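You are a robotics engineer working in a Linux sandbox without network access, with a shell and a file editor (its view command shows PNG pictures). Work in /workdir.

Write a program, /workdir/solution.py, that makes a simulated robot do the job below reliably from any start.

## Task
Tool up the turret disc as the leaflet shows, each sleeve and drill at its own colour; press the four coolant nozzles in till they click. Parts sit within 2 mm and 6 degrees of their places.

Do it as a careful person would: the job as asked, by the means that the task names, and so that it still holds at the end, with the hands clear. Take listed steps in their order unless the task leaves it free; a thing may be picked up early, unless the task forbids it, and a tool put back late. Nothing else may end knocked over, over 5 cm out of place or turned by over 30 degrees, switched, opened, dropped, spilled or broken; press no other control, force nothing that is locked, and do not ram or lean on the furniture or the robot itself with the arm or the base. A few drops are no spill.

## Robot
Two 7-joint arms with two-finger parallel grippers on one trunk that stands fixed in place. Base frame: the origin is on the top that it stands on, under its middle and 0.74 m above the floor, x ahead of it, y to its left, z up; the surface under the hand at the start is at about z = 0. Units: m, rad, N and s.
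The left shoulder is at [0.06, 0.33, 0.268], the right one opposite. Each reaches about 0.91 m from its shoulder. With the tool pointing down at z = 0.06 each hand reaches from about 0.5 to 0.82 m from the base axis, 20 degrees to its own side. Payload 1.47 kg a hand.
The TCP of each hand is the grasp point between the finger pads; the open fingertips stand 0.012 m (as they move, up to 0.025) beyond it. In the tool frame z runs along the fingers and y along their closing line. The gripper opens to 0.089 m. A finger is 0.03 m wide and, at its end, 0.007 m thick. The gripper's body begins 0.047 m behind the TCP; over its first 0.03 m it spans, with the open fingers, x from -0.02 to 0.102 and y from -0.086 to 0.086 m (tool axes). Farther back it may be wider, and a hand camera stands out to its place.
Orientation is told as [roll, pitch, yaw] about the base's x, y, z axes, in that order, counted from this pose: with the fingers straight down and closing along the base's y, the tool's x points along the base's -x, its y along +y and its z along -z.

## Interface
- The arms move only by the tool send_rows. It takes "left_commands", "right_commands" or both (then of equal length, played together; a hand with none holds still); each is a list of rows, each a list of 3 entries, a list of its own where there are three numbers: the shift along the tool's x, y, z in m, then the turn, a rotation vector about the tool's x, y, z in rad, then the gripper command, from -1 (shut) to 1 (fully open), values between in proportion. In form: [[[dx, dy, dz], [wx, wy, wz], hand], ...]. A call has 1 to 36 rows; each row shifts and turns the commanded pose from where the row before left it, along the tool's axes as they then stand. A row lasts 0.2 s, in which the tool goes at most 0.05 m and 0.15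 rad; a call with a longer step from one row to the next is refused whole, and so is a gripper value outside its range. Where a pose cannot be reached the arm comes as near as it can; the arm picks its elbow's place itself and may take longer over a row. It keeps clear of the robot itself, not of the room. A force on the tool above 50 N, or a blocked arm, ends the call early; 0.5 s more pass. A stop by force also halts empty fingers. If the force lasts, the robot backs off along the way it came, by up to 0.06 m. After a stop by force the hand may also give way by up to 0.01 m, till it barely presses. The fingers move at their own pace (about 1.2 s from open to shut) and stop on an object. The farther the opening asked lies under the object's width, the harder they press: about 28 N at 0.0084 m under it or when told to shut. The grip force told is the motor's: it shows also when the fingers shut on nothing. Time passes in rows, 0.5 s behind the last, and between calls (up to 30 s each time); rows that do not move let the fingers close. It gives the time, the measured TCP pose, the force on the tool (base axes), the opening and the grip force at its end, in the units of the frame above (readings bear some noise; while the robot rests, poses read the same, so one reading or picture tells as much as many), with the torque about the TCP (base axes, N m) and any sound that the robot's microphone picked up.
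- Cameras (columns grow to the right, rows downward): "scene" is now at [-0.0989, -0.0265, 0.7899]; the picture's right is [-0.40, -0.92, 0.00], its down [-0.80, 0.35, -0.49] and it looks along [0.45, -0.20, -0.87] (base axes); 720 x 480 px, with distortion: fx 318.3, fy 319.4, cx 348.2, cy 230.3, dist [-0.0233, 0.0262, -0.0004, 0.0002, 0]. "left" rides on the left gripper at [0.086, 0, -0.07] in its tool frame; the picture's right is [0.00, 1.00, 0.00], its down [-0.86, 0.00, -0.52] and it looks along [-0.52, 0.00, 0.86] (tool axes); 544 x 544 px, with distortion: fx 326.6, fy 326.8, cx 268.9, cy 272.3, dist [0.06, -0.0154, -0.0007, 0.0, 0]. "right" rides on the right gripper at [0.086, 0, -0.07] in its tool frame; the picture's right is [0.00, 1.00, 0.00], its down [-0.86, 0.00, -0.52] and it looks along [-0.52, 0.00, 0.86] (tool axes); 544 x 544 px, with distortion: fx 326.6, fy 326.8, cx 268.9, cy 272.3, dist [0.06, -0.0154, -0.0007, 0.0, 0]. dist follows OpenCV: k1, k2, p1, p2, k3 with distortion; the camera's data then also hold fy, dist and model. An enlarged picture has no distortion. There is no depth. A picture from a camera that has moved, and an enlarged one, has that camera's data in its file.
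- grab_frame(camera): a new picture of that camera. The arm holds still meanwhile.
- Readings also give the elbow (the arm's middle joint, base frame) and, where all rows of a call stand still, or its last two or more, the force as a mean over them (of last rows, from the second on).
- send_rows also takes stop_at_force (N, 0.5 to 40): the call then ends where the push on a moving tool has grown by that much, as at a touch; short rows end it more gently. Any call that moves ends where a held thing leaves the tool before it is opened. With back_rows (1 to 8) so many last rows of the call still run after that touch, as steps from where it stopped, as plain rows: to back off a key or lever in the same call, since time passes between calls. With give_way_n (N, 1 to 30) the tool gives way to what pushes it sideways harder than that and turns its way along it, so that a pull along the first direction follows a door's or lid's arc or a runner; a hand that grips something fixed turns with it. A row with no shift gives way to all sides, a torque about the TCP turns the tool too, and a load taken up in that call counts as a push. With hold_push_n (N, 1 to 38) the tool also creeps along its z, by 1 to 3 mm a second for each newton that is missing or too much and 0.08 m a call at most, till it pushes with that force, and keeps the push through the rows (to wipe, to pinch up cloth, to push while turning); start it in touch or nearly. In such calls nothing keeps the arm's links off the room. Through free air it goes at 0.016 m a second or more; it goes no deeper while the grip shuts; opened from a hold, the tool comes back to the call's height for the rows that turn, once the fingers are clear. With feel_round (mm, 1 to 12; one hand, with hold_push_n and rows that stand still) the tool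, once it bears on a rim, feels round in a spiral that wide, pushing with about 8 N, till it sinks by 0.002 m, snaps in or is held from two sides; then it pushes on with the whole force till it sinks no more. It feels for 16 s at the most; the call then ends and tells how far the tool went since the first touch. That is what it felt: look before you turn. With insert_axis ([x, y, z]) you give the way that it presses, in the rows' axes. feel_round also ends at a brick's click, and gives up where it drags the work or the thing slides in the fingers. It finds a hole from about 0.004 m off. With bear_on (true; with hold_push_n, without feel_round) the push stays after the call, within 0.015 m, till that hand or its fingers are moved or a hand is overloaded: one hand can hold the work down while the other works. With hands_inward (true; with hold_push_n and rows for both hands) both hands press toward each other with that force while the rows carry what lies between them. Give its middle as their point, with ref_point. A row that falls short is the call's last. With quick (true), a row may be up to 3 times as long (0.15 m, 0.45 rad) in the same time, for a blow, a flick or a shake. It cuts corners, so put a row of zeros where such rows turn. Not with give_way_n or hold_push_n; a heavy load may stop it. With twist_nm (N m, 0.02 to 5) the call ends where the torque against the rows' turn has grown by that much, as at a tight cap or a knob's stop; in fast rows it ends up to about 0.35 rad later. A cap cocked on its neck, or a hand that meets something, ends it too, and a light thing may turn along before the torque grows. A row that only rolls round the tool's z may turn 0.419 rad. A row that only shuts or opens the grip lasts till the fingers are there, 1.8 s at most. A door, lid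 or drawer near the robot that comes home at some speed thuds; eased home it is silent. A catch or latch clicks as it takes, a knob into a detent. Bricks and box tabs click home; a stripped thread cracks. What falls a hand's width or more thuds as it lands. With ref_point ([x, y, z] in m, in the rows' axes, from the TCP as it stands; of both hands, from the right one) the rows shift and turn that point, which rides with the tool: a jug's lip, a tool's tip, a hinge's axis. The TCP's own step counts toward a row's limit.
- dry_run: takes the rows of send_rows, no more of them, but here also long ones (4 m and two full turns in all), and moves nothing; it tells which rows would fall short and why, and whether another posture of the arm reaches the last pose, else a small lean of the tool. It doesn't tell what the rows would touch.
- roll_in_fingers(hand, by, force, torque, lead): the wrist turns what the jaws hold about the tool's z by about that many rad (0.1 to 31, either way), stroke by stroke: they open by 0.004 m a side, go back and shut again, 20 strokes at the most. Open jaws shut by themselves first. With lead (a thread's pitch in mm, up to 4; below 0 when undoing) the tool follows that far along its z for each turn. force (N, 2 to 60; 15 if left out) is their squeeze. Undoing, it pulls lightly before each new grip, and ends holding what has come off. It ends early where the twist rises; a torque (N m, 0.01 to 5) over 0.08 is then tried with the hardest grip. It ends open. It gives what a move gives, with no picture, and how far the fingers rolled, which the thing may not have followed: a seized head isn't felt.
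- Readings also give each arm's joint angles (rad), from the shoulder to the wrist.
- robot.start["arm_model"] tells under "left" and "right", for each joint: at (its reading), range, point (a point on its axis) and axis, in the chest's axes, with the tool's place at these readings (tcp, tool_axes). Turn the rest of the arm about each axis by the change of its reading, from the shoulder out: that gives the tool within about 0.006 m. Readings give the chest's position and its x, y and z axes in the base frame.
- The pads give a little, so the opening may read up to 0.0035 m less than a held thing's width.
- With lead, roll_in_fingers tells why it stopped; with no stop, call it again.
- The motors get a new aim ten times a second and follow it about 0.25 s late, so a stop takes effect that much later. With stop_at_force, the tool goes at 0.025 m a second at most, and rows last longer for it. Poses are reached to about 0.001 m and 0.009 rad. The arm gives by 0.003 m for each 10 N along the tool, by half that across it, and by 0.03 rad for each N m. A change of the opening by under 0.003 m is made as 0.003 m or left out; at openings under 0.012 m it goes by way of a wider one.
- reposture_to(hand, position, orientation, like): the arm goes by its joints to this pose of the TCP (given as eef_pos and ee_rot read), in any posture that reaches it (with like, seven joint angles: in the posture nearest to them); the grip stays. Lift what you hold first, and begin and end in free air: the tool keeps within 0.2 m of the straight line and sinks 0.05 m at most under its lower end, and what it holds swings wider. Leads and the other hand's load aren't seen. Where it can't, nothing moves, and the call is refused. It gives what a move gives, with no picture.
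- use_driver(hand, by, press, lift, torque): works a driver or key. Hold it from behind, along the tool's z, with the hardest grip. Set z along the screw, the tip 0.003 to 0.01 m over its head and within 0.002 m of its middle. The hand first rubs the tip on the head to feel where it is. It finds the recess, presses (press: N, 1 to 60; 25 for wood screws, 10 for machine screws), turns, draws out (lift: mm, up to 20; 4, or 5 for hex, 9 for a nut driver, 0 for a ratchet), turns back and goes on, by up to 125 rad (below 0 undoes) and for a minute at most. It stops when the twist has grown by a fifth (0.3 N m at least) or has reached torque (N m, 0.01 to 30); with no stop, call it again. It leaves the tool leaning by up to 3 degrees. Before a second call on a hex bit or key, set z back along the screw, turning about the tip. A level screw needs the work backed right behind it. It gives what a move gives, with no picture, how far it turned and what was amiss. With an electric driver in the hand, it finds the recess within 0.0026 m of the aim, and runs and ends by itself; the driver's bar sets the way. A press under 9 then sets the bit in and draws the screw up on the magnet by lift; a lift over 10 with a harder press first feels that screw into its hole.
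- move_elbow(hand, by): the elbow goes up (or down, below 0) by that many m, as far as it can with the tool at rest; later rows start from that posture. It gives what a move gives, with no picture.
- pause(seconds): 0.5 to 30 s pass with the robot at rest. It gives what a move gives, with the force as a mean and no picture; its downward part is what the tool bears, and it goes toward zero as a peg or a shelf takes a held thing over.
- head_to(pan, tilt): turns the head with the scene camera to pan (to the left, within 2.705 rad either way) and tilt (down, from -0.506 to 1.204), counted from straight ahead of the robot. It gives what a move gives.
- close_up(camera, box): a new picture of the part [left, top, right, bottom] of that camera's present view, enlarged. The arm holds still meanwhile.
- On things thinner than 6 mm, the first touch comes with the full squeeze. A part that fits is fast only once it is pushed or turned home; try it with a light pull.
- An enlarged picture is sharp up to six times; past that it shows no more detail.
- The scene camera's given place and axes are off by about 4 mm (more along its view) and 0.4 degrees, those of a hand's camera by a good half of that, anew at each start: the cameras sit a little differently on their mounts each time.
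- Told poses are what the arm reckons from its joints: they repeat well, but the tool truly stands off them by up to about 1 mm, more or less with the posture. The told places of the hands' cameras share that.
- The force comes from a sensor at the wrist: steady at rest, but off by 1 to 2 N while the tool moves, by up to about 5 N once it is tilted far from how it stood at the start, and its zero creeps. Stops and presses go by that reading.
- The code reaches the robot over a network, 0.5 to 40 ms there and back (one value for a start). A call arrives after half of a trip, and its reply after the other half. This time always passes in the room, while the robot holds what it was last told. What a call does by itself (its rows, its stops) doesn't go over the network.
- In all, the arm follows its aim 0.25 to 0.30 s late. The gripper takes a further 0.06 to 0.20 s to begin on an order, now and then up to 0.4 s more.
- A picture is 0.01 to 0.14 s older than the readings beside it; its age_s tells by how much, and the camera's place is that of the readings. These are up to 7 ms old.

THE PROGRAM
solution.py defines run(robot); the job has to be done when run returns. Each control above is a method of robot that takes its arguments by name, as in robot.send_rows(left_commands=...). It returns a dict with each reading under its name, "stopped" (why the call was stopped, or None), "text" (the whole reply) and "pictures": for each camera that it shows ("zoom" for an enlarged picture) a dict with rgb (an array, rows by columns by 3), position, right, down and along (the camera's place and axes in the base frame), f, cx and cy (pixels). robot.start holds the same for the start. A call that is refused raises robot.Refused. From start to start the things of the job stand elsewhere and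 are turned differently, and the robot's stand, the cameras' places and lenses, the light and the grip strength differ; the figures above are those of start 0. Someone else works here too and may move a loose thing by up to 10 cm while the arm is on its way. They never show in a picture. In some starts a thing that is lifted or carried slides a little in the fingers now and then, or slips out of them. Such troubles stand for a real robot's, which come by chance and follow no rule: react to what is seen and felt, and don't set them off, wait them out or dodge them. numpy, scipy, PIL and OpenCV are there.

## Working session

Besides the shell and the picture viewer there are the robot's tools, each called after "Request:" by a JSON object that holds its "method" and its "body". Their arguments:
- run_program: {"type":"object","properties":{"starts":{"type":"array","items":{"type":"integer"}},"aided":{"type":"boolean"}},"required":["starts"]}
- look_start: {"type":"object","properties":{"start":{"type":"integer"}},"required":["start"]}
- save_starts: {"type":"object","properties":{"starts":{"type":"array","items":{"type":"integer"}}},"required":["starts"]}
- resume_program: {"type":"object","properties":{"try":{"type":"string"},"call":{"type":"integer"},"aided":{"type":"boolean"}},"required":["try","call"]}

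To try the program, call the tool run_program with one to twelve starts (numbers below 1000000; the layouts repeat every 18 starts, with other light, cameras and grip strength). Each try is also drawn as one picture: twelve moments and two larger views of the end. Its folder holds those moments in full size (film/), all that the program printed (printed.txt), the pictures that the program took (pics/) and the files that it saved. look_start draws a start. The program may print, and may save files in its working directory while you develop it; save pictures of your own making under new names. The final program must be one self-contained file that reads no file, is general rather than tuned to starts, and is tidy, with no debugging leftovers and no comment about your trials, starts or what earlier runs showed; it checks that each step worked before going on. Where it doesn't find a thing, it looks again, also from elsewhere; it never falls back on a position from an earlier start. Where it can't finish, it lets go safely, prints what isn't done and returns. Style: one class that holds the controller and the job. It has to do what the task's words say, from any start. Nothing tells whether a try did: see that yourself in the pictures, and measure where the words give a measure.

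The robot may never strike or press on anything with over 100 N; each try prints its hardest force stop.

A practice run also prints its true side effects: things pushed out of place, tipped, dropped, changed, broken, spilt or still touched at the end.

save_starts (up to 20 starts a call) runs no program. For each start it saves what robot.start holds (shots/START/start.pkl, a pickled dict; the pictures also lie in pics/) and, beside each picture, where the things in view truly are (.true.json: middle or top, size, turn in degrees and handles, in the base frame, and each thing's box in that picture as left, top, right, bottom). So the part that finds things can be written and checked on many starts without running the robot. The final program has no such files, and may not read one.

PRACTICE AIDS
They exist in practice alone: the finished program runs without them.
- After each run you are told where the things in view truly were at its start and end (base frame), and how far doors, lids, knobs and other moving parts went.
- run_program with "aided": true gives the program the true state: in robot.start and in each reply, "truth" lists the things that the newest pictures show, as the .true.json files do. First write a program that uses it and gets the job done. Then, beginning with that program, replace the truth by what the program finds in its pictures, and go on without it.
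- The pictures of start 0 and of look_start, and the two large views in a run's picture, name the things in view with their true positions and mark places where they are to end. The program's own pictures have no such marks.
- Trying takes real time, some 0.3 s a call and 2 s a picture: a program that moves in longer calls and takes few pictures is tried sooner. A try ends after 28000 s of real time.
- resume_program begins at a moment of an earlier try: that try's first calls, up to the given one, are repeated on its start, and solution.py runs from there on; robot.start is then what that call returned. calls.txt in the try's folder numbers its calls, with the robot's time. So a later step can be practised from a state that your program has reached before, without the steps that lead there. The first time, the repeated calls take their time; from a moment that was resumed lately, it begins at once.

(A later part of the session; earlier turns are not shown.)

```bash
cd /workdir && ls && wc -l job.py dev.py
```

```text
RESUME
__pycache__
base.py
build
cal0.npy
dev.py
geo.py
job.py
job_v1.py
lg
m2.py
m3.py
m_disc.py
m_disc2.py
m_disc3.py
m_grip.py
m_noz.py
m_parts.py
m_rings.py
m_sl.py
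mont.py
pics
runs
shots
show.py
solution.py
start0
t_noz.py
t_survey.py
tail_x.py
v
 1169 job.py
   65 dev.py
 1234 total
```

```bash
cd /workdir && sed -n 1,420p job.py
```

```text
"""Tools up the turret disc as the leaflet shows.

The hand cameras find the disc, the carriers and the racks by colour, and measure them by
fitting their edges.  Each part is then picked, measured in the fingers, set into its
hole under a force guard, and looked at once more where it sits.
"""
import itertools
from types import SimpleNamespace as Record

import cv2
import numpy as np
from numpy.linalg import inv as inverse
from scipy.optimize import least_squares, linear_sum_assignment
from scipy.spatial import ConvexHull
from scipy.spatial.transform import Rotation

PI = np.pi
HANDS = ("left", "right")
OPEN = 0.089
DOWN = np.diag([-1.0, 1.0, -1.0])

# The leaflet: stations count anticlockwise from the arrow.
HOLDER_STATIONS = {"stopper": 5, "gold holder": 7, "silver holder": 3, "black holder": 1}
COLOUR_STATIONS = {"red": 2, "yellow": 8, "blue": 4, "green": 6}

# The kit, in metres.
DISC_TOP, HUB_TOP, STATION_CIRCLE, NOZZLE_CIRCLE = 0.070, 0.078, 0.092, 0.053
CARRIER_TOP, RACK_TOP, BLOCK_TOP = 0.040, 0.028, 0.034
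CARRIER_SLOTS = (-0.093, -0.031, 0.031, 0.093)
RACK_SLOTS = (-0.084, -0.028, 0.028, 0.084)
SLEEVE_ROW, NOZZLE_ROW = -0.024, 0.026
BORE_FLOOR, BORE_TOP, FLANGE = 0.012, 0.036, 0.010
DRILL_FOOT, DRILL_BAND = 0.008, (0.038, 0.048)
DRILLS = {"green": (0.007, 0.110), "red": (0.005, 0.082), "yellow": (0.008, 0.092), "blue": (0.006, 0.102)}
SLEEVES = ("blue", "green", "red", "yellow")
CARRIERS = {"gold carrier": ("boring holder", "gold holder", "boring holder", "silver holder"),
            "orange carrier": ("boring holder", "black holder", "boring holder", "stopper")}
BIT_ENDS = {"black holder": 0.052, "gold holder": 0.056, "silver holder": 0.060}
PAINT = {"table": (160, 160, 150), "steel": (150, 148, 145), "hub": (80, 82, 84), "hole": (35, 35, 33),
         "carrier": (52, 72, 102), "wood": (165, 122, 68), "paper": (175, 170, 160), "print": (95, 92, 86),
         "red": (180, 55, 50), "yellow": (205, 160, 40), "blue": (52, 85, 160), "green": (52, 130, 75),
         "boring holder": (95, 93, 92), "black holder": (55, 54, 54), "gold holder": (215, 175, 55),
         "silver holder": (195, 190, 185), "stopper": (210, 90, 38)}


class Trouble(Exception):
    """A step did not work out."""


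class Dropped(Trouble):
    """The part has left the fingers."""


# ---------------------------------------------------------------- geometry

def frame(position=(0, 0, 0), axes=np.eye(3)):
    pose = np.eye(4)
    pose[:3, :3], pose[:3, 3] = axes, position
    return pose


def nudge(step):
    """The pose of a shift and a rotation vector."""
    return frame(step[:3], Rotation.from_rotvec(step[3:]).as_matrix())


def step_of(pose):
    return np.r_[pose[:3, 3], Rotation.from_matrix(pose[:3, :3]).as_rotvec()]


def upright(x=0.0, y=0.0, z=0.0, yaw=0.0):
    return nudge([x, y, z, 0, 0, yaw])


def raised(pose, height):
    return upright(z=height) @ pose


def tool_axes(yaw, tilt):
    return Rotation.from_euler("yz", [tilt, yaw]).as_matrix() @ DOWN


def moved(pose, points):
    return np.asarray(points) @ pose[:3, :3].T + pose[:3, 3]


def yaw_of(pose):
    return np.arctan2(-pose[0, 1], pose[1, 1])


def wrapped(angle):
    return (angle + PI) % (2 * PI) - PI


def polygon(radius, count, centre=(0, 0)):
    angles = (np.arange(count) + 0.5) * 2 * PI / count
    return np.c_[np.cos(angles), np.sin(angles)] * radius + centre


def rectangle(x0, x1, y0, y1):
    return np.array([(x0, y0), (x1, y0), (x1, y1), (x0, y1)])


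def level(outline, z):
    return np.c_[outline, np.full(len(outline), z)]


def prism(outline, z0, z1):
    return np.vstack([level(outline, z0), level(outline, z1)])


def line_edge(a, b, pitch=0.0015):
    """Points along an edge, each with its direction."""
    a, b = np.array(a, float), np.array(b, float)
    length = np.linalg.norm(b - a)
    count = max(1, int(length / pitch))
    points = a + (b - a) * ((np.arange(count) + 0.5) / count)[:, None]
    return np.c_[points, np.tile((b - a) / length, (count, 1))]


def loop_edge(outline, z, pitch=0.0015):
    corners = level(outline, z)
    return np.vstack([line_edge(a, b, pitch) for a, b in zip(corners, np.roll(corners, -1, 0))])


def ring_edge(radius, z, centre=(0, 0), pitch=0.0015):
    unit = polygon(1.0, max(16, int(2 * PI * radius / pitch)))
    return np.c_[level(unit * radius + centre, z), level(unit[:, ::-1] * (-1, 1), 0)]


def ring_edges(*rings, pitch=0.0015):
    return [ring_edge(radius, z, pitch=pitch) for radius, z in rings]


def hole_edge(radius, z, centre=(0, 0), chamfer=0.0012):
    return np.vstack([ring_edge(radius + chamfer, z, centre), ring_edge(radius, z - chamfer, centre)])


def make_shape(solids=(), edges=(), turned=(), **facts):
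    """A body of convex solids and of turned sections (radius and height at either end)."""
    solids = list(solids) + [np.vstack([level(polygon(r0, 16), z0), level(polygon(r1, 16), z1)])
                             for r0, z0, r1, z1 in turned]
    planes = [np.unique(ConvexHull(solid).equations.round(6), axis=0) for solid in solids]
    return Record(corners=np.vstack(solids), planes=planes, turned=turned,
                  edges=np.vstack(edges) if len(edges) else np.zeros((0, 6)), **facts)


def station_pose(number, circle=STATION_CIRCLE, z=DISC_TOP):
    return upright(yaw=(number - 1) * PI / 4) @ upright(circle, 0, z)


def part_shapes():
    """The parts, each with its origin where it rests on its axis and with x outward.

    stem and top: how far it reaches under and over the origin; sunk: how deep it goes into
    its seat; width: where it is gripped; tips: the height of the fingertips on it; hold: the
    length that they then cover; keyed: whether its turn matters.
    """
    body = np.array([(-0.02, -0.023), (0.018, -0.023), (0.026, -0.015), (0.026, 0.015), (0.018, 0.023),
                     (-0.02, 0.023)])
    shank = (0.01, -0.034, 0.01, 0)
    shapes = {
        "nozzle": make_shape(
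            turned=[(0.004, -0.007, 0.004, 0), (0.0075, 0, 0.0075, 0.013), (0.0056, 0.014, 0.0022, 0.026)],
            edges=ring_edges((0.004, -0.0062), (0.0075, 0.0003), (0.0075, 0.0129), (0.0065, 0.014), (0.0022, 0.026),
                             (0.0012, 0.026), pitch=0.001),
            stem=0.007, top=0.026, sunk=0.007, width=0.015, tips=0.002, hold=0.011, keyed=False),
        "stopper": make_shape(
            turned=[(0.01, -0.022, 0.01, 0), (0.017, 0, 0.017, 0.0125), (0.017, 0.0125, 0.0155, 0.014)],
            edges=ring_edges((0.01, -0.0205), (0.017, 0.0004), (0.017, 0.0125), (0.0155, 0.014)),
            stem=0.022, top=0.014, sunk=0.022, width=0.034, tips=0.002, hold=0.011, keyed=False),
        "boring holder": make_shape(
            solids=[prism(body, 0, BORE_FLOOR)], turned=[shank, (0.0195, BORE_FLOOR, 0.0195, BORE_TOP)],
            edges=[loop_edge(body, 0.0002), loop_edge(body, BORE_FLOOR - 0.0001), hole_edge(0.01275, BORE_TOP)]
            + ring_edges((0.01, -0.033), (0.0195, BORE_TOP - 0.0005), (0.019, BORE_TOP)),
            stem=0.034, top=BORE_TOP, sunk=0.034, width=0.039, tips=0.015, hold=0.021, keyed=True)}
    for name, end in BIT_ENDS.items():
        shapes[name] = make_shape(
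            solids=[prism(body, 0, 0.024), prism(rectangle(0.026, end, -0.009, 0.009), 0.003, 0.02)], turned=[shank],
            edges=[loop_edge(body, 0.0003), loop_edge(body, 0.0238), ring_edge(0.01, -0.033)]
            + [line_edge((*corner, 0), (*corner, 0.024)) for corner in body]
            + [ring_edge(radius, 0.0257, (x, 0)) for x in (-0.006, 0.012) for radius in (0.0045, 0.0022)],
            stem=0.034, top=0.0257, sunk=0.034, width=0.046, tips=0.004, hold=0.02, keyed=True)
    for colour, (radius, length) in DRILLS.items():
        shapes[colour + " sleeve"] = make_shape(
            turned=[(0.0125, -0.021, 0.0125, 0), (0.017, 0, 0.017, FLANGE)],
            edges=ring_edges((0.0125, -0.02), (0.017, 0.0004), (0.017, FLANGE - 0.0005), (0.0165, FLANGE))
            + [hole_edge(radius + 0.00025, FLANGE)],
            stem=0.021, top=FLANGE, sunk=0.021, width=0.034, tips=0.0015, hold=0.008, keyed=False)
        shapes[colour + " drill"] = make_shape(
            solids=[prism(polygon(radius, 12), 0.05, length)], turned=[(radius, 0, radius, 0.05)],
            edges=ring_edges(*[(radius, z) for z in (0.0008, *DRILL_BAND)], pitch=0.0005),
            stem=0.0, top=length, sunk=BORE_TOP + FLANGE - BORE_FLOOR, width=2 * radius, tips=length - 0.034,
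            hold=0.032, keyed=False)
    return shapes


def fixture_shapes():
    def slab(half_x, half_y, top):
        outline = rectangle(-half_x, half_x, -half_y, half_y)
        return make_shape([prism(outline, 0, top)], [loop_edge(outline, top, 0.002)], top=top, half=(half_x, half_y))

    rim, hub = polygon(0.12 / np.cos(PI / 8), 8), polygon(0.0714 / np.cos(PI / 8), 8)
    edges = [loop_edge(rim, DISC_TOP, 0.003), loop_edge(hub, DISC_TOP, 0.002), loop_edge(hub, HUB_TOP - 0.0012, 0.002),
             loop_edge(0.983 * hub, HUB_TOP, 0.002)]
    edges += [hole_edge(0.0102, DISC_TOP, station_pose(n)[:2, 3]) for n in range(1, 9)]
    for number in COLOUR_STATIONS.values():
        centre = station_pose(number, NOZZLE_CIRCLE)[:2, 3]
        edges += [ring_edge(0.013, HUB_TOP, centre), hole_edge(0.0042, HUB_TOP, centre)]
    stand = [(x, y, z) for x in (-0.21, 0.21) for y, z in ((-0.097, 0), (0.097, 0), (0.053, 0.265), (0.058, 0.265))]
    shapes = {name: slab(0.04, 0.13, CARRIER_TOP) for name in CARRIERS}
    shapes.update(
        disc=make_shape([prism(rim, 0, DISC_TOP), prism(hub, DISC_TOP, HUB_TOP - 0.0013)], edges, top=HUB_TOP, half=(0.1, 0.1)),
        rack=slab(0.05, 0.115, RACK_TOP), block=slab(0.035, 0.115, BLOCK_TOP), leaflet=make_shape([np.array(stand)]))
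    return shapes


def fingertip(opening):
    """How far the fingertips stand beyond the TCP; they swing on links."""
    return np.sqrt(0.055 ** 2 - (opening / 2 - 0.009) ** 2) - 0.030


def gripper_boxes(opening):
    """The gripper as boxes (x0, x1, y0, y1, z0, z1) in the tool frame."""
    tip, pad = fingertip(opening), opening / 2
    finger = [(-0.015, 0.015, pad, pad + 0.007, tip - 0.012, tip),
              (-0.0155, 0.0155, pad, pad + 0.013, tip - 0.040, tip - 0.012),
              (-0.015, 0.015, pad - 0.003, pad + 0.022, tip - 0.055, tip - 0.040),
              (-0.010, 0.010, pad - 0.005, pad + 0.043, tip - 0.090, tip - 0.055)]
    return finger + [(x0, x1, -y1, -y0, z0, z1) for x0, x1, y0, y1, z0, z1 in finger] + [
        (-0.028, 0.028, -0.051, 0.051, -0.08, -0.045), (-0.056, 0.04, -0.051, 0.051, -0.19, -0.08),
        (0.072, 0.12, -0.02, 0.02, -0.11, -0.058)]


def box_planes(box):
    return np.c_[np.repeat(np.eye(3), 2, 0) * np.tile([-1, 1], 3)[:, None], np.array(box) * np.tile([1, -1], 3)]


def box_points(box, pitch):
    spans = [np.linspace(a, b, int(np.ceil((b - a) / pitch)) + 1) for a, b in np.reshape(box, (3, 2))]
    return np.array(list(itertools.product(*spans)))


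def colour_features(rgb):
    """Brightness and two colour differences in logarithms, so that a cast is only an offset."""
    logs = np.log(np.asarray(rgb, np.float32) + 12)
    return (logs @ np.array([[0.2, 1, 0.5], [0.2, -1, 0.5], [0.2, 0, -1]])).astype(np.float32)


def sample(image, uv):
    uv = np.asarray(uv, np.float32)
    flat = uv.reshape(-1, uv.shape[-2], 2)
    values = cv2.remap(image, flat[..., 0], flat[..., 1], cv2.INTER_LINEAR, borderMode=cv2.BORDER_REPLICATE)
    return values.reshape(*uv.shape[:-1], -1)


def project(view, points):
    local = moved(inverse(view.eye), points)
    return local[..., :2] / np.maximum(local[..., 2:], 1e-3) * view.f + view.centre


class TurretJob:
    """The controller of both arms and the job they do."""

    def __init__(self, robot):
        self.robot = robot
        self.readings = dict(robot.start)
        self.shapes = {**part_shapes(), **fixture_shapes()}
        self.fixtures, self.parts = {}, []
        self.todo = self.steps()
        self.held = self.in_hand = None
        self.hand = "right"
        self.opening = {hand: OPEN for hand in HANDS}
        self.aim = {hand: self.tool(hand) for hand in HANDS}
        self.calibrated = set()
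        self.clicked = False
        self.mount, self.shoulder = {}, {}
        chest = frame(robot.start["chest position"], np.transpose(robot.start["chest axes"]))
        for hand in HANDS:
            picture = robot.start["pictures"][hand]
            axes = Rotation.from_matrix(np.transpose([picture[k] for k in ("right", "down", "along")])).as_matrix()
            self.mount[hand] = inverse(self.tool(hand)) @ frame(picture["position"], axes)
            self.shoulder[hand] = moved(chest, robot.start["arm_model"][hand]["point"][0])
        self.lens = {hand: robot.start["pictures"][hand] for hand in HANDS}
        column = make_shape(turned=[(0.07, 0, 0.055, 0.35)])
        self.columns = [Record(shape=column, pose=upright(*place[:2]))
                        for place in (chest[:3, 3], *self.shoulder.values())]

    def note(self, *words):
        pass

    # ------------------------------------------------------------ moving

    def tool(self, hand=None):
        hand = hand or self.hand
        axes = Rotation.from_euler("xyz", self.readings[hand + "_ee_rot"]).as_matrix() @ DOWN
        return frame(self.readings[hand + "_eef_pos"], axes)

    def force(self):
        return np.array(self.readings[self.hand + "_force"])

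    def width(self):
        return self.readings[self.hand + "_gripper_width"]

    def rows_through(self, poses):
        grip = float(2 * self.opening[self.hand] / OPEN - 1)
        poses = [self.aim[self.hand], *poses]
        steps = [step_of(inverse(a) @ b).tolist() for a, b in zip(poses, poses[1:])]
        return {self.hand + "_commands": [[step[:3], step[3:], grip] for step in steps]}

    def send(self, poses, loaded=False, **options):
        """Plays rows through the poses and keeps track of the commanded pose; gives why they ended early."""
        for first in range(0, len(poses), 36):
            chunk = poses[first:first + 36]
            self.readings = self.robot.send_rows(**self.rows_through(chunk), **options)
            stopped = self.readings["stopped"] or ("out of reach" if "out of reach" in self.readings["text"] else None)
            miss = step_of(inverse(chunk[-1]) @ self.tool())
            miss[:3] *= 1 if stopped or np.linalg.norm(miss[:3]) > 0.0015 else 0.5
            miss[3:] *= 1 if np.linalg.norm(miss[3:]) > 0.03 else 0.1
            self.aim[self.hand] = chunk[-1] if loaded and not stopped else chunk[-1] @ nudge(miss)
            self.clicked |= "snap" in str(self.readings.get("heard")) or "click" in str(self.readings.get("heard"))
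            if stopped:
                return stopped
        return None

    def stay(self, rows=1, **options):
        return self.send([self.aim[self.hand]] * rows, **options)

    @staticmethod
    def straight(start, goal, pitch=0.03):
        turn = step_of(inverse(start) @ goal)[3:]
        shift = goal[:3, 3] - start[:3, 3]
        count = int(max(np.linalg.norm(shift) / pitch, np.linalg.norm(turn) / 0.1)) + 1
        return [frame(start[:3, 3] + shift * share, start[:3, :3] @ Rotation.from_rotvec(turn * share).as_matrix())
                for share in np.arange(1, count + 1) / count]

    def follow(self, poses):
        stopped = self.send(poses + poses[-1:])
        self.check_hold(stopped)
        if stopped:
            raise Trouble(f"a move ended early ({stopped})")

    def shift_to(self, goal, pitch=0.03):
        self.follow(self.straight(self.aim[self.hand], goal, pitch))

    def set_opening(self, opening):
        self.opening[self.hand] = float(np.clip(opening, 0, OPEN))
        self.stay()

    def polar(self, pose, hand=None):
        """Bearing and distance from the shoulder, height, twist from that bearing, and tilt."""
        x, y = pose[:2, 3] - self.shoulder[hand or self.hand][:2]
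        bearing = np.arctan2(y, x)
        return np.array([bearing, np.hypot(x, y), pose[2, 3], (yaw_of(pose) - bearing) % (2 * PI),
                         np.arctan2(pose[2, 0], -pose[2, 2])])

    def polar_now(self):
        place = self.polar(self.aim[self.hand])
        wrist = self.readings[self.hand + "_joint angles"][6]
        twist = PI - wrist if self.hand == "right" else PI + wrist
        place[3] = twist + wrapped(place[3] - twist)
        return place

    def from_polar(self, place):
        bearing, distance, z, twist, tilt = place
        x, y = self.shoulder[self.hand][:2] + distance * np.array([np.cos(bearing), np.sin(bearing)])
        return frame((x, y, z), tool_axes(bearing + twist, tilt))

    def sweep(self, places):
        poses = []
        for a, b in zip(places, places[1:]):
            change = np.asarray(b) - a
            length = np.linalg.norm(change[:3] * (max(a[1], b[1]), 1, 1))
            count = int(max(length / 0.04, np.hypot(change[0] + change[3], change[4]) / 0.14)) + 1
            poses += [self.from_polar(a + change * (i + 1) / count) for i in range(count)]
        return poses

    def in_reach(self, poses, keep=()):
        """Asks the robot whether it could pass these poses, thinned out but for those to keep."""
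        spread = np.linspace(0, len(poses) - 1, min(len(poses), 35 - len(keep))).round().astype(int)
        rows = self.rows_through(poses[i] for i in sorted({*spread, *keep, len(poses) - 1}))
        try:
            text = self.robot.dry_run(**rows)["text"]
        except self.robot.Refused:
            return False
        if "fall short" in text:
            self.note(text)
        return "fall short" not in text

    def stretch(self, pose, hand=None):
        """About how far the wrist is from the shoulder."""
        arm = moved(pose, (0, 0, -0.247)) - self.shoulder[hand or self.hand]
        along = arm @ pose[:3, 2]
        return np.hypot(along, np.linalg.norm(arm - along * pose[:3, 2]) - 0.076)

    @staticmethod
    def slack(part, in_hand):
        """How far a part may yet slide down in the fingers."""
        tips = moved(inverse(in_hand), (0, 0, fingertip(part.shape.width)))[2]
        return max(part.shape.tips + part.shape.hold - tips, 0.002)

    def outline(self, opening, part=None, in_hand=None):
        """Points all over the gripper and the part in it, also where that may slide to, in the tool frame."""
        points = [box_points(box, 0.008 if box[5] > -0.035 else 0.02) for box in gripper_boxes(opening)]
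        if part:
            body = np.vstack([part.shape.corners, part.shape.edges[::4, :3]])
            points += [moved(in_hand, body), moved(in_hand, body - (0, 0, self.slack(part, in_hand)))]
        return np.vstack(points)

    def clearance(self, poses, points, without=()):
        """The least gap between those points, carried through the poses, and all that stands about."""
        cloud = np.vstack([moved(pose, points) for pose in poses])
        least = min(cloud[:, 2].min(), 0.03)
        for thing in [*self.fixtures.values(), *self.parts, *self.columns]:
            if thing is self.held or thing.pose is None or any(thing is other for other in without):
                continue
            corners = moved(thing.pose, thing.shape.corners)
            near = cloud[((cloud > corners.min(0) - least) & (cloud < corners.max(0) + least)).all(1)]
            if len(near):
                local = moved(inverse(thing.pose), near)
```

```bash
cd /workdir && sed -n 420,800p job.py
```

```text
                local = moved(inverse(thing.pose), near)
                least = min([least] + [(local @ p[:, :3].T + p[:, 3]).max(1).min() for p in thing.shape.planes])
            if least <= 0:
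                break
        return least

    def routes(self, start, goal, points, without=()):
        """Clear ways between two polar places, lowest first."""
        ends = min(self.clearance([self.from_polar(place)], points, without) for place in (start, goal))
        need = min(0.018, 0.8 * ends)
        low = max(start[2], goal[2])
        for rise, pull in itertools.product((0, 0.03, 0.06, 0.1, 0.15, 0.22), (False, True)):
            over = [np.r_[place[:2], low + rise, place[3:]] for place in (start, goal)]
            if pull:
                for place in over:
                    place[1] = np.clip(place[1], 0.27, 0.55)
            poses = self.sweep([start, *over, goal])
            if max(map(self.stretch, poses)) < 0.648 and self.clearance(poses, points, without) >= need:
                yield poses

    def try_travel(self, goal):
        points = self.outline(self.width(), self.held, self.in_hand)
        for poses in itertools.islice(self.routes(self.polar_now(), self.polar(goal), points), 4):
            if self.in_reach(poses):
                self.follow(poses + [goal])
                return True
        return False

    def travel(self, goal):
        if not self.try_travel(goal):
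            raise Trouble("there is no clear way")

    def rise(self):
        """Lifts the hand over everything on the table."""
        start = self.polar_now()
        if start[2] < 0.33:
            top = np.r_[start[0], np.clip(start[1], 0.27, 0.55), 0.35, start[3:]]
            self.follow(self.sweep([start, start + (0, 0, 0.02, 0, 0), top]))

    def side(self):
        return 1 if self.hand == "left" else -1

    def park(self):
        self.rise()
        start = self.polar_now()
        self.follow(self.sweep([start, np.array([self.side(), 0.33, 0.38, np.clip(start[3], 1, 2 * PI - 1), 0])]))

    def use(self, hand):
        """Makes this the working hand, with the other one out of its way."""
        if hand != self.hand:
            self.park()
            self.hand = hand
        if hand not in self.calibrated:
            self.calibrate()

    # ------------------------------------------------------------ seeing

    def look(self, points=None):
        """A picture of the whole view, or enlarged round these points."""
        lens, tool = self.lens[self.hand], self.tool()
        size = lens["rgb"].shape[0]
        view = Record(eye=tool @ self.mount[self.hand], f=lens["f"], centre=np.array([lens["cx"], lens["cy"]]),
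                      tool=tool, opening=self.width())
        box = [0, 0, size, size]
        if points is not None:
            uv = np.clip(project(view, points), 0, size)
            side = int(np.clip(np.ptp(uv, axis=0).max(), size / 5, size))
            left, top = np.clip((uv.min(0) + uv.max(0) - side) / 2, 0, size - side).astype(int)
            box = [int(left), int(top), int(left) + side, int(top) + side]
        picture = self.robot.close_up(camera=self.hand, box=box)["pictures"]["zoom"]
        view.f, view.centre = picture["f"], np.array([picture["cx"], picture["cy"]])
        view.rgb = picture["rgb"].astype(np.float32)
        view.image = cv2.GaussianBlur(view.rgb, (0, 0), 0.7) * (120 / max(np.percentile(view.rgb, 75), 20))
        return view

    @staticmethod
    def around(pose, half, z0=0.0, z1=0.0):
        return moved(pose, prism(polygon(half, 8), z0, z1))

    def unhidden(self, view, points):
        """Which points lie in the picture with nothing known before them."""
        uv = project(view, points)
        seen = ((uv > 6) & (uv < len(view.rgb) - 7)).all(1)
        blinds = [(view.tool, [box_planes(box) for box in gripper_boxes(view.opening)[:-1]], 0.0015)]
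        blinds += [(thing.pose, thing.shape.planes, -0.0002) for thing in [*self.fixtures.values(), *self.parts]
                   if thing.pose is not None]
        for pose, solids, margin in blinds:
            eye, local = moved(inverse(pose), view.eye[:3, 3]), moved(inverse(pose), points)
            nearly = 1 - 0.002 / np.linalg.norm(local - eye, axis=1)
            for planes in solids:
                outside = planes[:, :3] @ eye + planes[:, 3] - margin
                rate = (local - eye) @ planes[:, :3].T
                cross = -outside / np.where(np.abs(rate) < 1e-9, 1e-9, rate)
                enter = np.where(rate < 0, cross, 0).max(1)
                leave = np.minimum(np.where(rate >= 0, cross, 1).min(1), nearly)
                seen &= enter >= leave
        return seen

    def edges_in(self, view, things):
        """The edges and the sides of turned sections that this view shows of the things."""
        found = []
        for thing in things:
            eye = moved(inverse(thing.pose), view.eye[:3, 3])
            edges = [thing.shape.edges]
            for r0, z0, r1, z1 in thing.shape.turned:
                share = (r0 + (r1 - r0) * (eye[2] - z0) / (z1 - z0)) / max(np.hypot(*eye[:2]), 1e-6)
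                for sign in (-1, 1) if abs(share) < 0.9 else ():
                    angle = np.arctan2(eye[1], eye[0]) + sign * np.arccos(share)
                    out = np.array([np.cos(angle), np.sin(angle)])
                    edges.append(line_edge((*out * r0, z0), (*out * r1, z1)))
            edges = np.vstack(edges)
            found.append(np.c_[moved(thing.pose, edges[:, :3]), edges[:, 3:] @ thing.pose[:3, :3].T])
        edges = np.vstack(found)
        return edges[self.unhidden(view, edges[:, :3])]

    @staticmethod
    def linearise(view, edges, pivot):
        """Where the edges lie in the picture, their normals, and how they move with a nudge about the pivot."""
        uv = project(view, edges[:, :3])
        along = project(view, edges[:, :3] + 1e-4 * edges[:, 3:]) - uv
        normal = along[:, ::-1] * (1, -1) / np.linalg.norm(along, axis=1, keepdims=True)
        local = moved(inverse(pivot), edges[:, :3])
        slopes = [(project(view, moved(pivot @ nudge(step), local)) - uv) / 1e-5 for step in 1e-5 * np.eye(6)]
        return uv, normal, np.stack(slopes, -1)

    def scan(self, view, edges, pivot, span):
        """The nudge within the span that lays the edges on most contrast, from coarse to fine."""
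        edges = edges[::len(edges) // 350 + 1]
        best, span = np.zeros(6), np.array(span, float)
        while True:
            pose = pivot @ nudge(best)
            change = pose @ inverse(pivot)
            uv, normal, slopes = self.linearise(
                view, np.c_[moved(change, edges[:, :3]), edges[:, 3:] @ change[:3, :3].T], pose)
            pixels = span * np.sqrt((slopes ** 2).sum(1).mean(0))
            scale = 1.0
            while np.prod(2 * np.round(pixels / scale) + 1) > 5000:
                scale *= 1.2
            counts = np.round(pixels / scale).astype(int)
            pitch = span / np.maximum(counts, 1)
            steps = np.array(list(itertools.product(*[range(-n, n + 1) for n in counts]))) * pitch
            small = cv2.GaussianBlur(view.image, (0, 0), 0.7 * scale)
            dx, dy = (cv2.Sobel(small, -1, *order) * scale / 8 for order in ((1, 0), (0, 1)))
            tensor = np.dstack([(dx * dx).sum(2), (dx * dy).sum(2), (dy * dy).sum(2)])
            xx, xy, yy = sample(tensor, uv + np.einsum("nij,kj->kni", slopes, steps)).transpose(2, 0, 1)
            across = xx * normal[:, 0] ** 2 + 2 * xy * normal[:, 0] * normal[:, 1] + yy * normal[:, 1] ** 2
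            across, along = np.sqrt(np.abs(across)), np.sqrt(np.abs(xx + yy - across))
            score = (np.maximum(across - 1.5 * along, 0) / (across + 5)).mean(1)
            best = step_of(nudge(best) @ nudge(steps[score.argmax()]))
            if scale == 1.0:
                return best
            span = np.where(counts > 0, np.minimum(1.6 * pitch, 0.7 * span), span)

    @staticmethod
    def offsets(view, uv, normal, window):
        """For each edge point, how far along its normal the picture has an edge, and whether it has one."""
        steps = np.arange(-window - 1, window + 1.01, 0.5)
        line = uv[:, None] + normal[:, None] * steps[:, None]
        aside = normal[:, None, ::-1] * (1, -1)
        profile = sum(sample(view.image, line + shift * aside) for shift in (-1.5, 0, 1.5)) / 3
        contrast = np.linalg.norm(profile[:, 2:] - profile[:, :-2], axis=2)
        before, here, after = contrast[:, :-2], contrast[:, 1:-1], contrast[:, 2:]
        peaks = np.where((here >= before) & (here > after), here, 0)
        index = np.arange(len(uv)), peaks.argmax(1)
        between = 0.5 * (before - after)[index] / np.minimum((before - 2 * here + after)[index], -1e-6)
        return steps[2:-2][index[1]] + 0.5 * np.clip(between, -1, 1), peaks[index] > 3.5

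    def fit(self, view, things, pivot, span, doubt):
        """Moves the things as one onto their edges in the view; gives the share of edges that agree.

        span is how far to search, doubt how far each of the six freedoms is likely to be off,
        both about the pivot.
        """
        def shift(step):
            change = pivot @ nudge(step) @ inverse(pivot)
            for thing in things:
                thing.pose = change @ thing.pose
            return change @ pivot

        edges = self.edges_in(view, things)
        if len(edges) < 25:
            return 0.0
        total = self.scan(view, edges, pivot, span)
        pivot = shift(total)
        for window in (3.0, 2.0, 1.5, 1.5):
            edges = self.edges_in(view, things)
            if len(edges) < 25:
                return 0.0
            uv, normal, slopes = self.linearise(view, edges, pivot)
            offset, found = self.offsets(view, uv, normal, window)
            rates, step = np.einsum("ni,nij->nj", normal, slopes), np.zeros(6)
            for _ in range(5):
                weighted = rates.T * found / (1 + ((offset - rates @ step) / (0.3 * window)) ** 2)
                stiff = 1 / np.square(doubt)
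                step = np.linalg.solve(weighted @ rates + np.diag(stiff), weighted @ offset - stiff * total)
            total = total + step
            pivot = shift(step)
        agree = float((found & (np.abs(offset - rates @ step) < 1.0)).mean())
        self.note("fit", things[0].name, len(edges), round(agree, 2), np.round(total * 1000, 2))
        return agree

    def group(self, fixture):
        return [fixture] + [part for part in self.parts if part.on is fixture]

    def fit_or_keep(self, view, things, pivot, span, doubt, enough):
        before = [thing.pose for thing in things]
        if self.fit(view, things, pivot, span, doubt) >= enough:
            return True
        for thing, pose in zip(things, before):
            thing.pose = pose
        return False

    def relocate(self, fixture, pose):
        change = pose @ inverse(fixture.pose)
        for thing in self.group(fixture):
            thing.pose = change @ thing.pose

    def measure(self, view, fixture, local, span=0.004, enough=0.35):
        """Measures a fixture with all that is on it, best at a place given in its own frame."""
        turn = 0.002 if fixture.name == "disc" and span < 0.01 else min(0.12, 8 * span)
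        yaw = yaw_of(fixture.pose @ local)
        good = self.fit_or_keep(view, self.group(fixture), fixture.pose @ local, (span, span, 0, 0, 0, turn),
                                (2 * span, 2 * span, 0.001, 0.002, 0.002, turn), enough)
        at = fixture.pose @ local
        self.relocate(fixture, upright(*at[:3, 3], yaw if turn < 0.01 else yaw_of(at)) @ inverse(local))
        return good

    # ------------------------------------------------------------ finding the things

    @staticmethod
    def pattern(name, pitch):
        """How a fixture looks from above, and the height at which to compare it."""
        half, z = {"disc": ((0.1, 0.1), HUB_TOP), "rack": ((0.07, 0.135), 0.032),
                   "block": ((0.065, 0.145), BLOCK_TOP)}.get(name, ((0.06, 0.15), 0.052))
        x, y = np.meshgrid(*[np.arange(-round(h / pitch), round(h / pitch) + 1) * pitch for h in half])
        image = np.full((*x.shape, 3), PAINT["steel" if name == "disc" else "table"], np.float32)

        def spot(centre, radius, paint):
            image[np.hypot(x - centre[0], y - centre[1]) < radius] = PAINT[paint]

        if name == "disc":
            spot((0, 0), 0.073, "hub")
            for number in range(1, 9):
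                spot(station_pose(number)[:2, 3], 0.01, "hole")
            for colour, number in COLOUR_STATIONS.items():
                spot(station_pose(number, NOZZLE_CIRCLE)[:2, 3], 0.013, colour)
        elif name in CARRIERS:
            image[(abs(x) < 0.04) & (abs(y) < 0.13)] = PAINT["carrier"]
            for slot, kind in zip(CARRIER_SLOTS, CARRIERS[name]):
                spot((0, slot), 0.017 if kind == "stopper" else 0.024, kind)
        else:
            image[(abs(x) < (0.05 if name == "rack" else 0.035)) & (abs(y) < 0.115)] = PAINT["wood"]
            for slot, colour in zip(RACK_SLOTS, SLEEVES):
                if name == "rack":
                    spot((SLEEVE_ROW, slot), 0.017, colour)
                else:
                    spot((0, slot), 0.007, "print")
        return cv2.GaussianBlur(colour_features(image), (0, 0), 1.0), z

    def spot_fixture(self, view, name):
        """The best match of a fixture's colours in a wide view: its likeness and pose."""
        pitch = 0.006
        pattern, z = self.pattern(name, pitch)
        features = cv2.GaussianBlur(colour_features(view.rgb), (0, 0), 2.0)
        features -= np.median(features, axis=(0, 1))
        middle = view.eye[:3, 3] + view.eye[:3, 2] * (z - view.eye[2, 3]) / view.eye[2, 2]
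        grid = np.stack(np.meshgrid(*[np.arange(-0.54, 0.541, pitch)] * 2, [0.0]), -1)[:, :, 0]
        best = (-1.0, None)
        for yaw in np.arange(0, 2 * PI, PI / 30):
            plane = upright(*middle, yaw)
            uv = project(view, moved(plane, grid)).astype(np.float32)
            above = cv2.remap(features, uv[..., 0], uv[..., 1], cv2.INTER_LINEAR)
            above += np.random.default_rng(0).normal(0, 0.04, above.shape).astype(np.float32)
            _, likeness, _, (column, line) = cv2.minMaxLoc(cv2.matchTemplate(above, pattern, cv2.TM_CCOEFF_NORMED))
            if likeness > best[0]:
                x, y, _ = moved(plane, grid[line + pattern.shape[0] // 2, column + pattern.shape[1] // 2])
                best = (likeness, upright(x, y, 0, yaw))
        return best

    def spot_leaflet(self, views):
        """The leaflet's pose, from its eight drawings; it faces the robot from behind the disc."""
        across, up = (g.ravel() for g in np.meshgrid(np.linspace(-0.2, 0.2, 33), np.linspace(0.03, 0.85, 19)))
        inked = np.hypot((across % 0.102 - 0.051) / 0.046, np.minimum(abs(up - 0.2), abs(up - 0.64)) / 0.135) < 1
        ink = inked * np.where((across > 0) & (up < 0.4) | (across < -0.1) & (up > 0.4), 1.0, 0.55)
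        face = np.c_[across, -0.094 + 0.15 * up, 0.262 * up]
        shades = [cv2.GaussianBlur(colour_features(view.rgb)[..., 0], (0, 0), 3.0) for view in views]

        def likeness(poses):
            cloud = np.array([moved(pose, face) for pose in poses])
            scores = []
            for view, shade in zip(views, shades):
                uv = project(view, cloud)
                seen = ((uv > 0) & (uv < len(shade))).all(2) & (uv[..., 1] < 0.6 * len(shade))
                count = np.maximum(seen.sum(1, keepdims=True), 1)
                a, b = ((v - (v * seen).sum(1, keepdims=True) / count) * seen for v in (-sample(shade, uv)[..., 0], ink))
                scores.append((a * b).sum(1) / np.sqrt((a * a).sum(1) * (b * b).sum(1) + 1e-6) * seen.mean(1) ** 0.5)
            return np.max(scores, 0)

        best = self.fixtures["disc"].pose @ upright(-0.26, 0, 0, PI / 2)
        for shift, turn, count in ((0.18, 0.5, 9), (0.02, 0.06, 4)):
            shifts = np.linspace(-shift, shift, 2 * count + 1)
            poses = [best @ upright(x, y, 0, yaw) for x in shifts for y in shifts[2:-2] for yaw in np.linspace(-turn, turn, 9)]
            scores = likeness(poses)
            best = poses[scores.argmax()]
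        return scores.max(), best

    def stock(self, name, pose):
        """Enters a fixture with the parts that it holds."""
        fixture = self.fixtures[name] = Record(name=name, shape=self.shapes[name], pose=pose, inspected=False)
        slots = []
        if name in CARRIERS:
            slots = [(kind, upright(0, y, CARRIER_TOP)) for kind, y in zip(CARRIERS[name], CARRIER_SLOTS)]
        elif name == "rack":
            slots = [("nozzle", upright(NOZZLE_ROW, y, RACK_TOP)) for y in RACK_SLOTS]
            slots += [(colour + " sleeve", upright(SLEEVE_ROW, y, RACK_TOP)) for colour, y in zip(SLEEVES, RACK_SLOTS)]
        elif name == "block":
            slots = [("green drill", upright(0, y, DRILL_FOOT)) for y in RACK_SLOTS]
        self.parts += [Record(name=kind, shape=self.shapes[kind], pose=pose @ slot, on=fixture, home=fixture, slot=slot)
                       for kind, slot in slots]

    def survey_views(self):
        """Wide views from above: first where the hands work, then farther round."""
        stops = [("left", -0.6, 0.42), ("right", -0.9, 0.42), ("right", -0.1, 0.42), ("right", 0.7, 0.42),
                 ("right", 0.5, 0.25), ("right", -0.4, 0.25), ("right", 0.2, 0.52), ("left", -1.0, 0.3),
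                 ("left", 0.1, 0.42), ("left", 0.9, 0.42)]
        for hand, bearing, distance in stops:
            if hand != self.hand:
                self.park()
                self.hand = hand
            self.rise()
            self.follow(self.sweep([self.polar_now(), np.array([bearing, distance, 0.46, PI / 2, 0.2])]))
            yield self.look()

    def survey(self):
        names = ["disc", "rack", "block", *CARRIERS]
        best, views = {name: (0.0, None) for name in names}, []
        self.hand = "left"
        for view in self.survey_views():
            views.append(view)
            for name in names:
                found = self.spot_fixture(view, name)
                self.note("spot", name, round(found[0], 2), np.round(step_of(found[1]), 3)[[0, 1, 5]])
                best[name] = max(best[name], found, key=lambda match: match[0])
            if len(views) >= 4 and min(likeness for likeness, _ in best.values()) > 0.7:
                break
        missing = [name for name in names if best[name][0] < 0.55]
        if missing:
            raise Trouble("not found: " + ", ".join(missing))
        for name in names:
            self.stock(name, best[name][1])
        likeness, pose = self.spot_leaflet(views)
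        self.note("leaflet", likeness, np.round(step_of(pose), 3))
        if likeness > 0.3:
            self.stock("leaflet", pose)

    def view_from(self, point, distance, yaws, tilt=0.0):
        """Brings the camera to face a point, with the first of these tool yaws that can be had."""
        mount = self.mount[self.hand]
        for yaw in yaws:
            axes = tool_axes(yaw, tilt)
            goal = frame(point - axes @ moved(mount, (0, -0.1 * distance, distance)), axes)
            place = self.polar(goal)
            if (0.25 < place[3] < 2 * PI - 0.25 and place[1] > 0.18 and self.stretch(goal) < 0.635
                    and self.clearance([goal], self.outline(self.width())) > 0.02 and self.try_travel(goal)):
                return True
        return False

    def inspect(self, fixture):
        """Measures a fixture from nearby, seen across its length, and tells its sleeves or drills by colour."""
        top = upright(z=fixture.shape.top)
        across = yaw_of(fixture.pose)
        bearing = self.polar(fixture.pose)[0]
        yaws = sorted((across + turn for turn in np.arange(8) * PI / 4),
                      key=lambda yaw: 3 * abs(np.sin(yaw - across)) - np.cos(yaw - bearing))
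        for yaw in yaws:
            if not self.view_from(moved(fixture.pose, top[:3, 3]), 0.32, [yaw]):
                continue
            half_x, half_y = np.add(fixture.shape.half, 0.025)
            view = self.look(moved(fixture.pose @ top, level(rectangle(-half_x, half_x, -half_y, half_y), 0)))
            if self.measure(view, fixture, top, 0.02) and self.tell_colours(view, fixture):
                fixture.inspected = True
```

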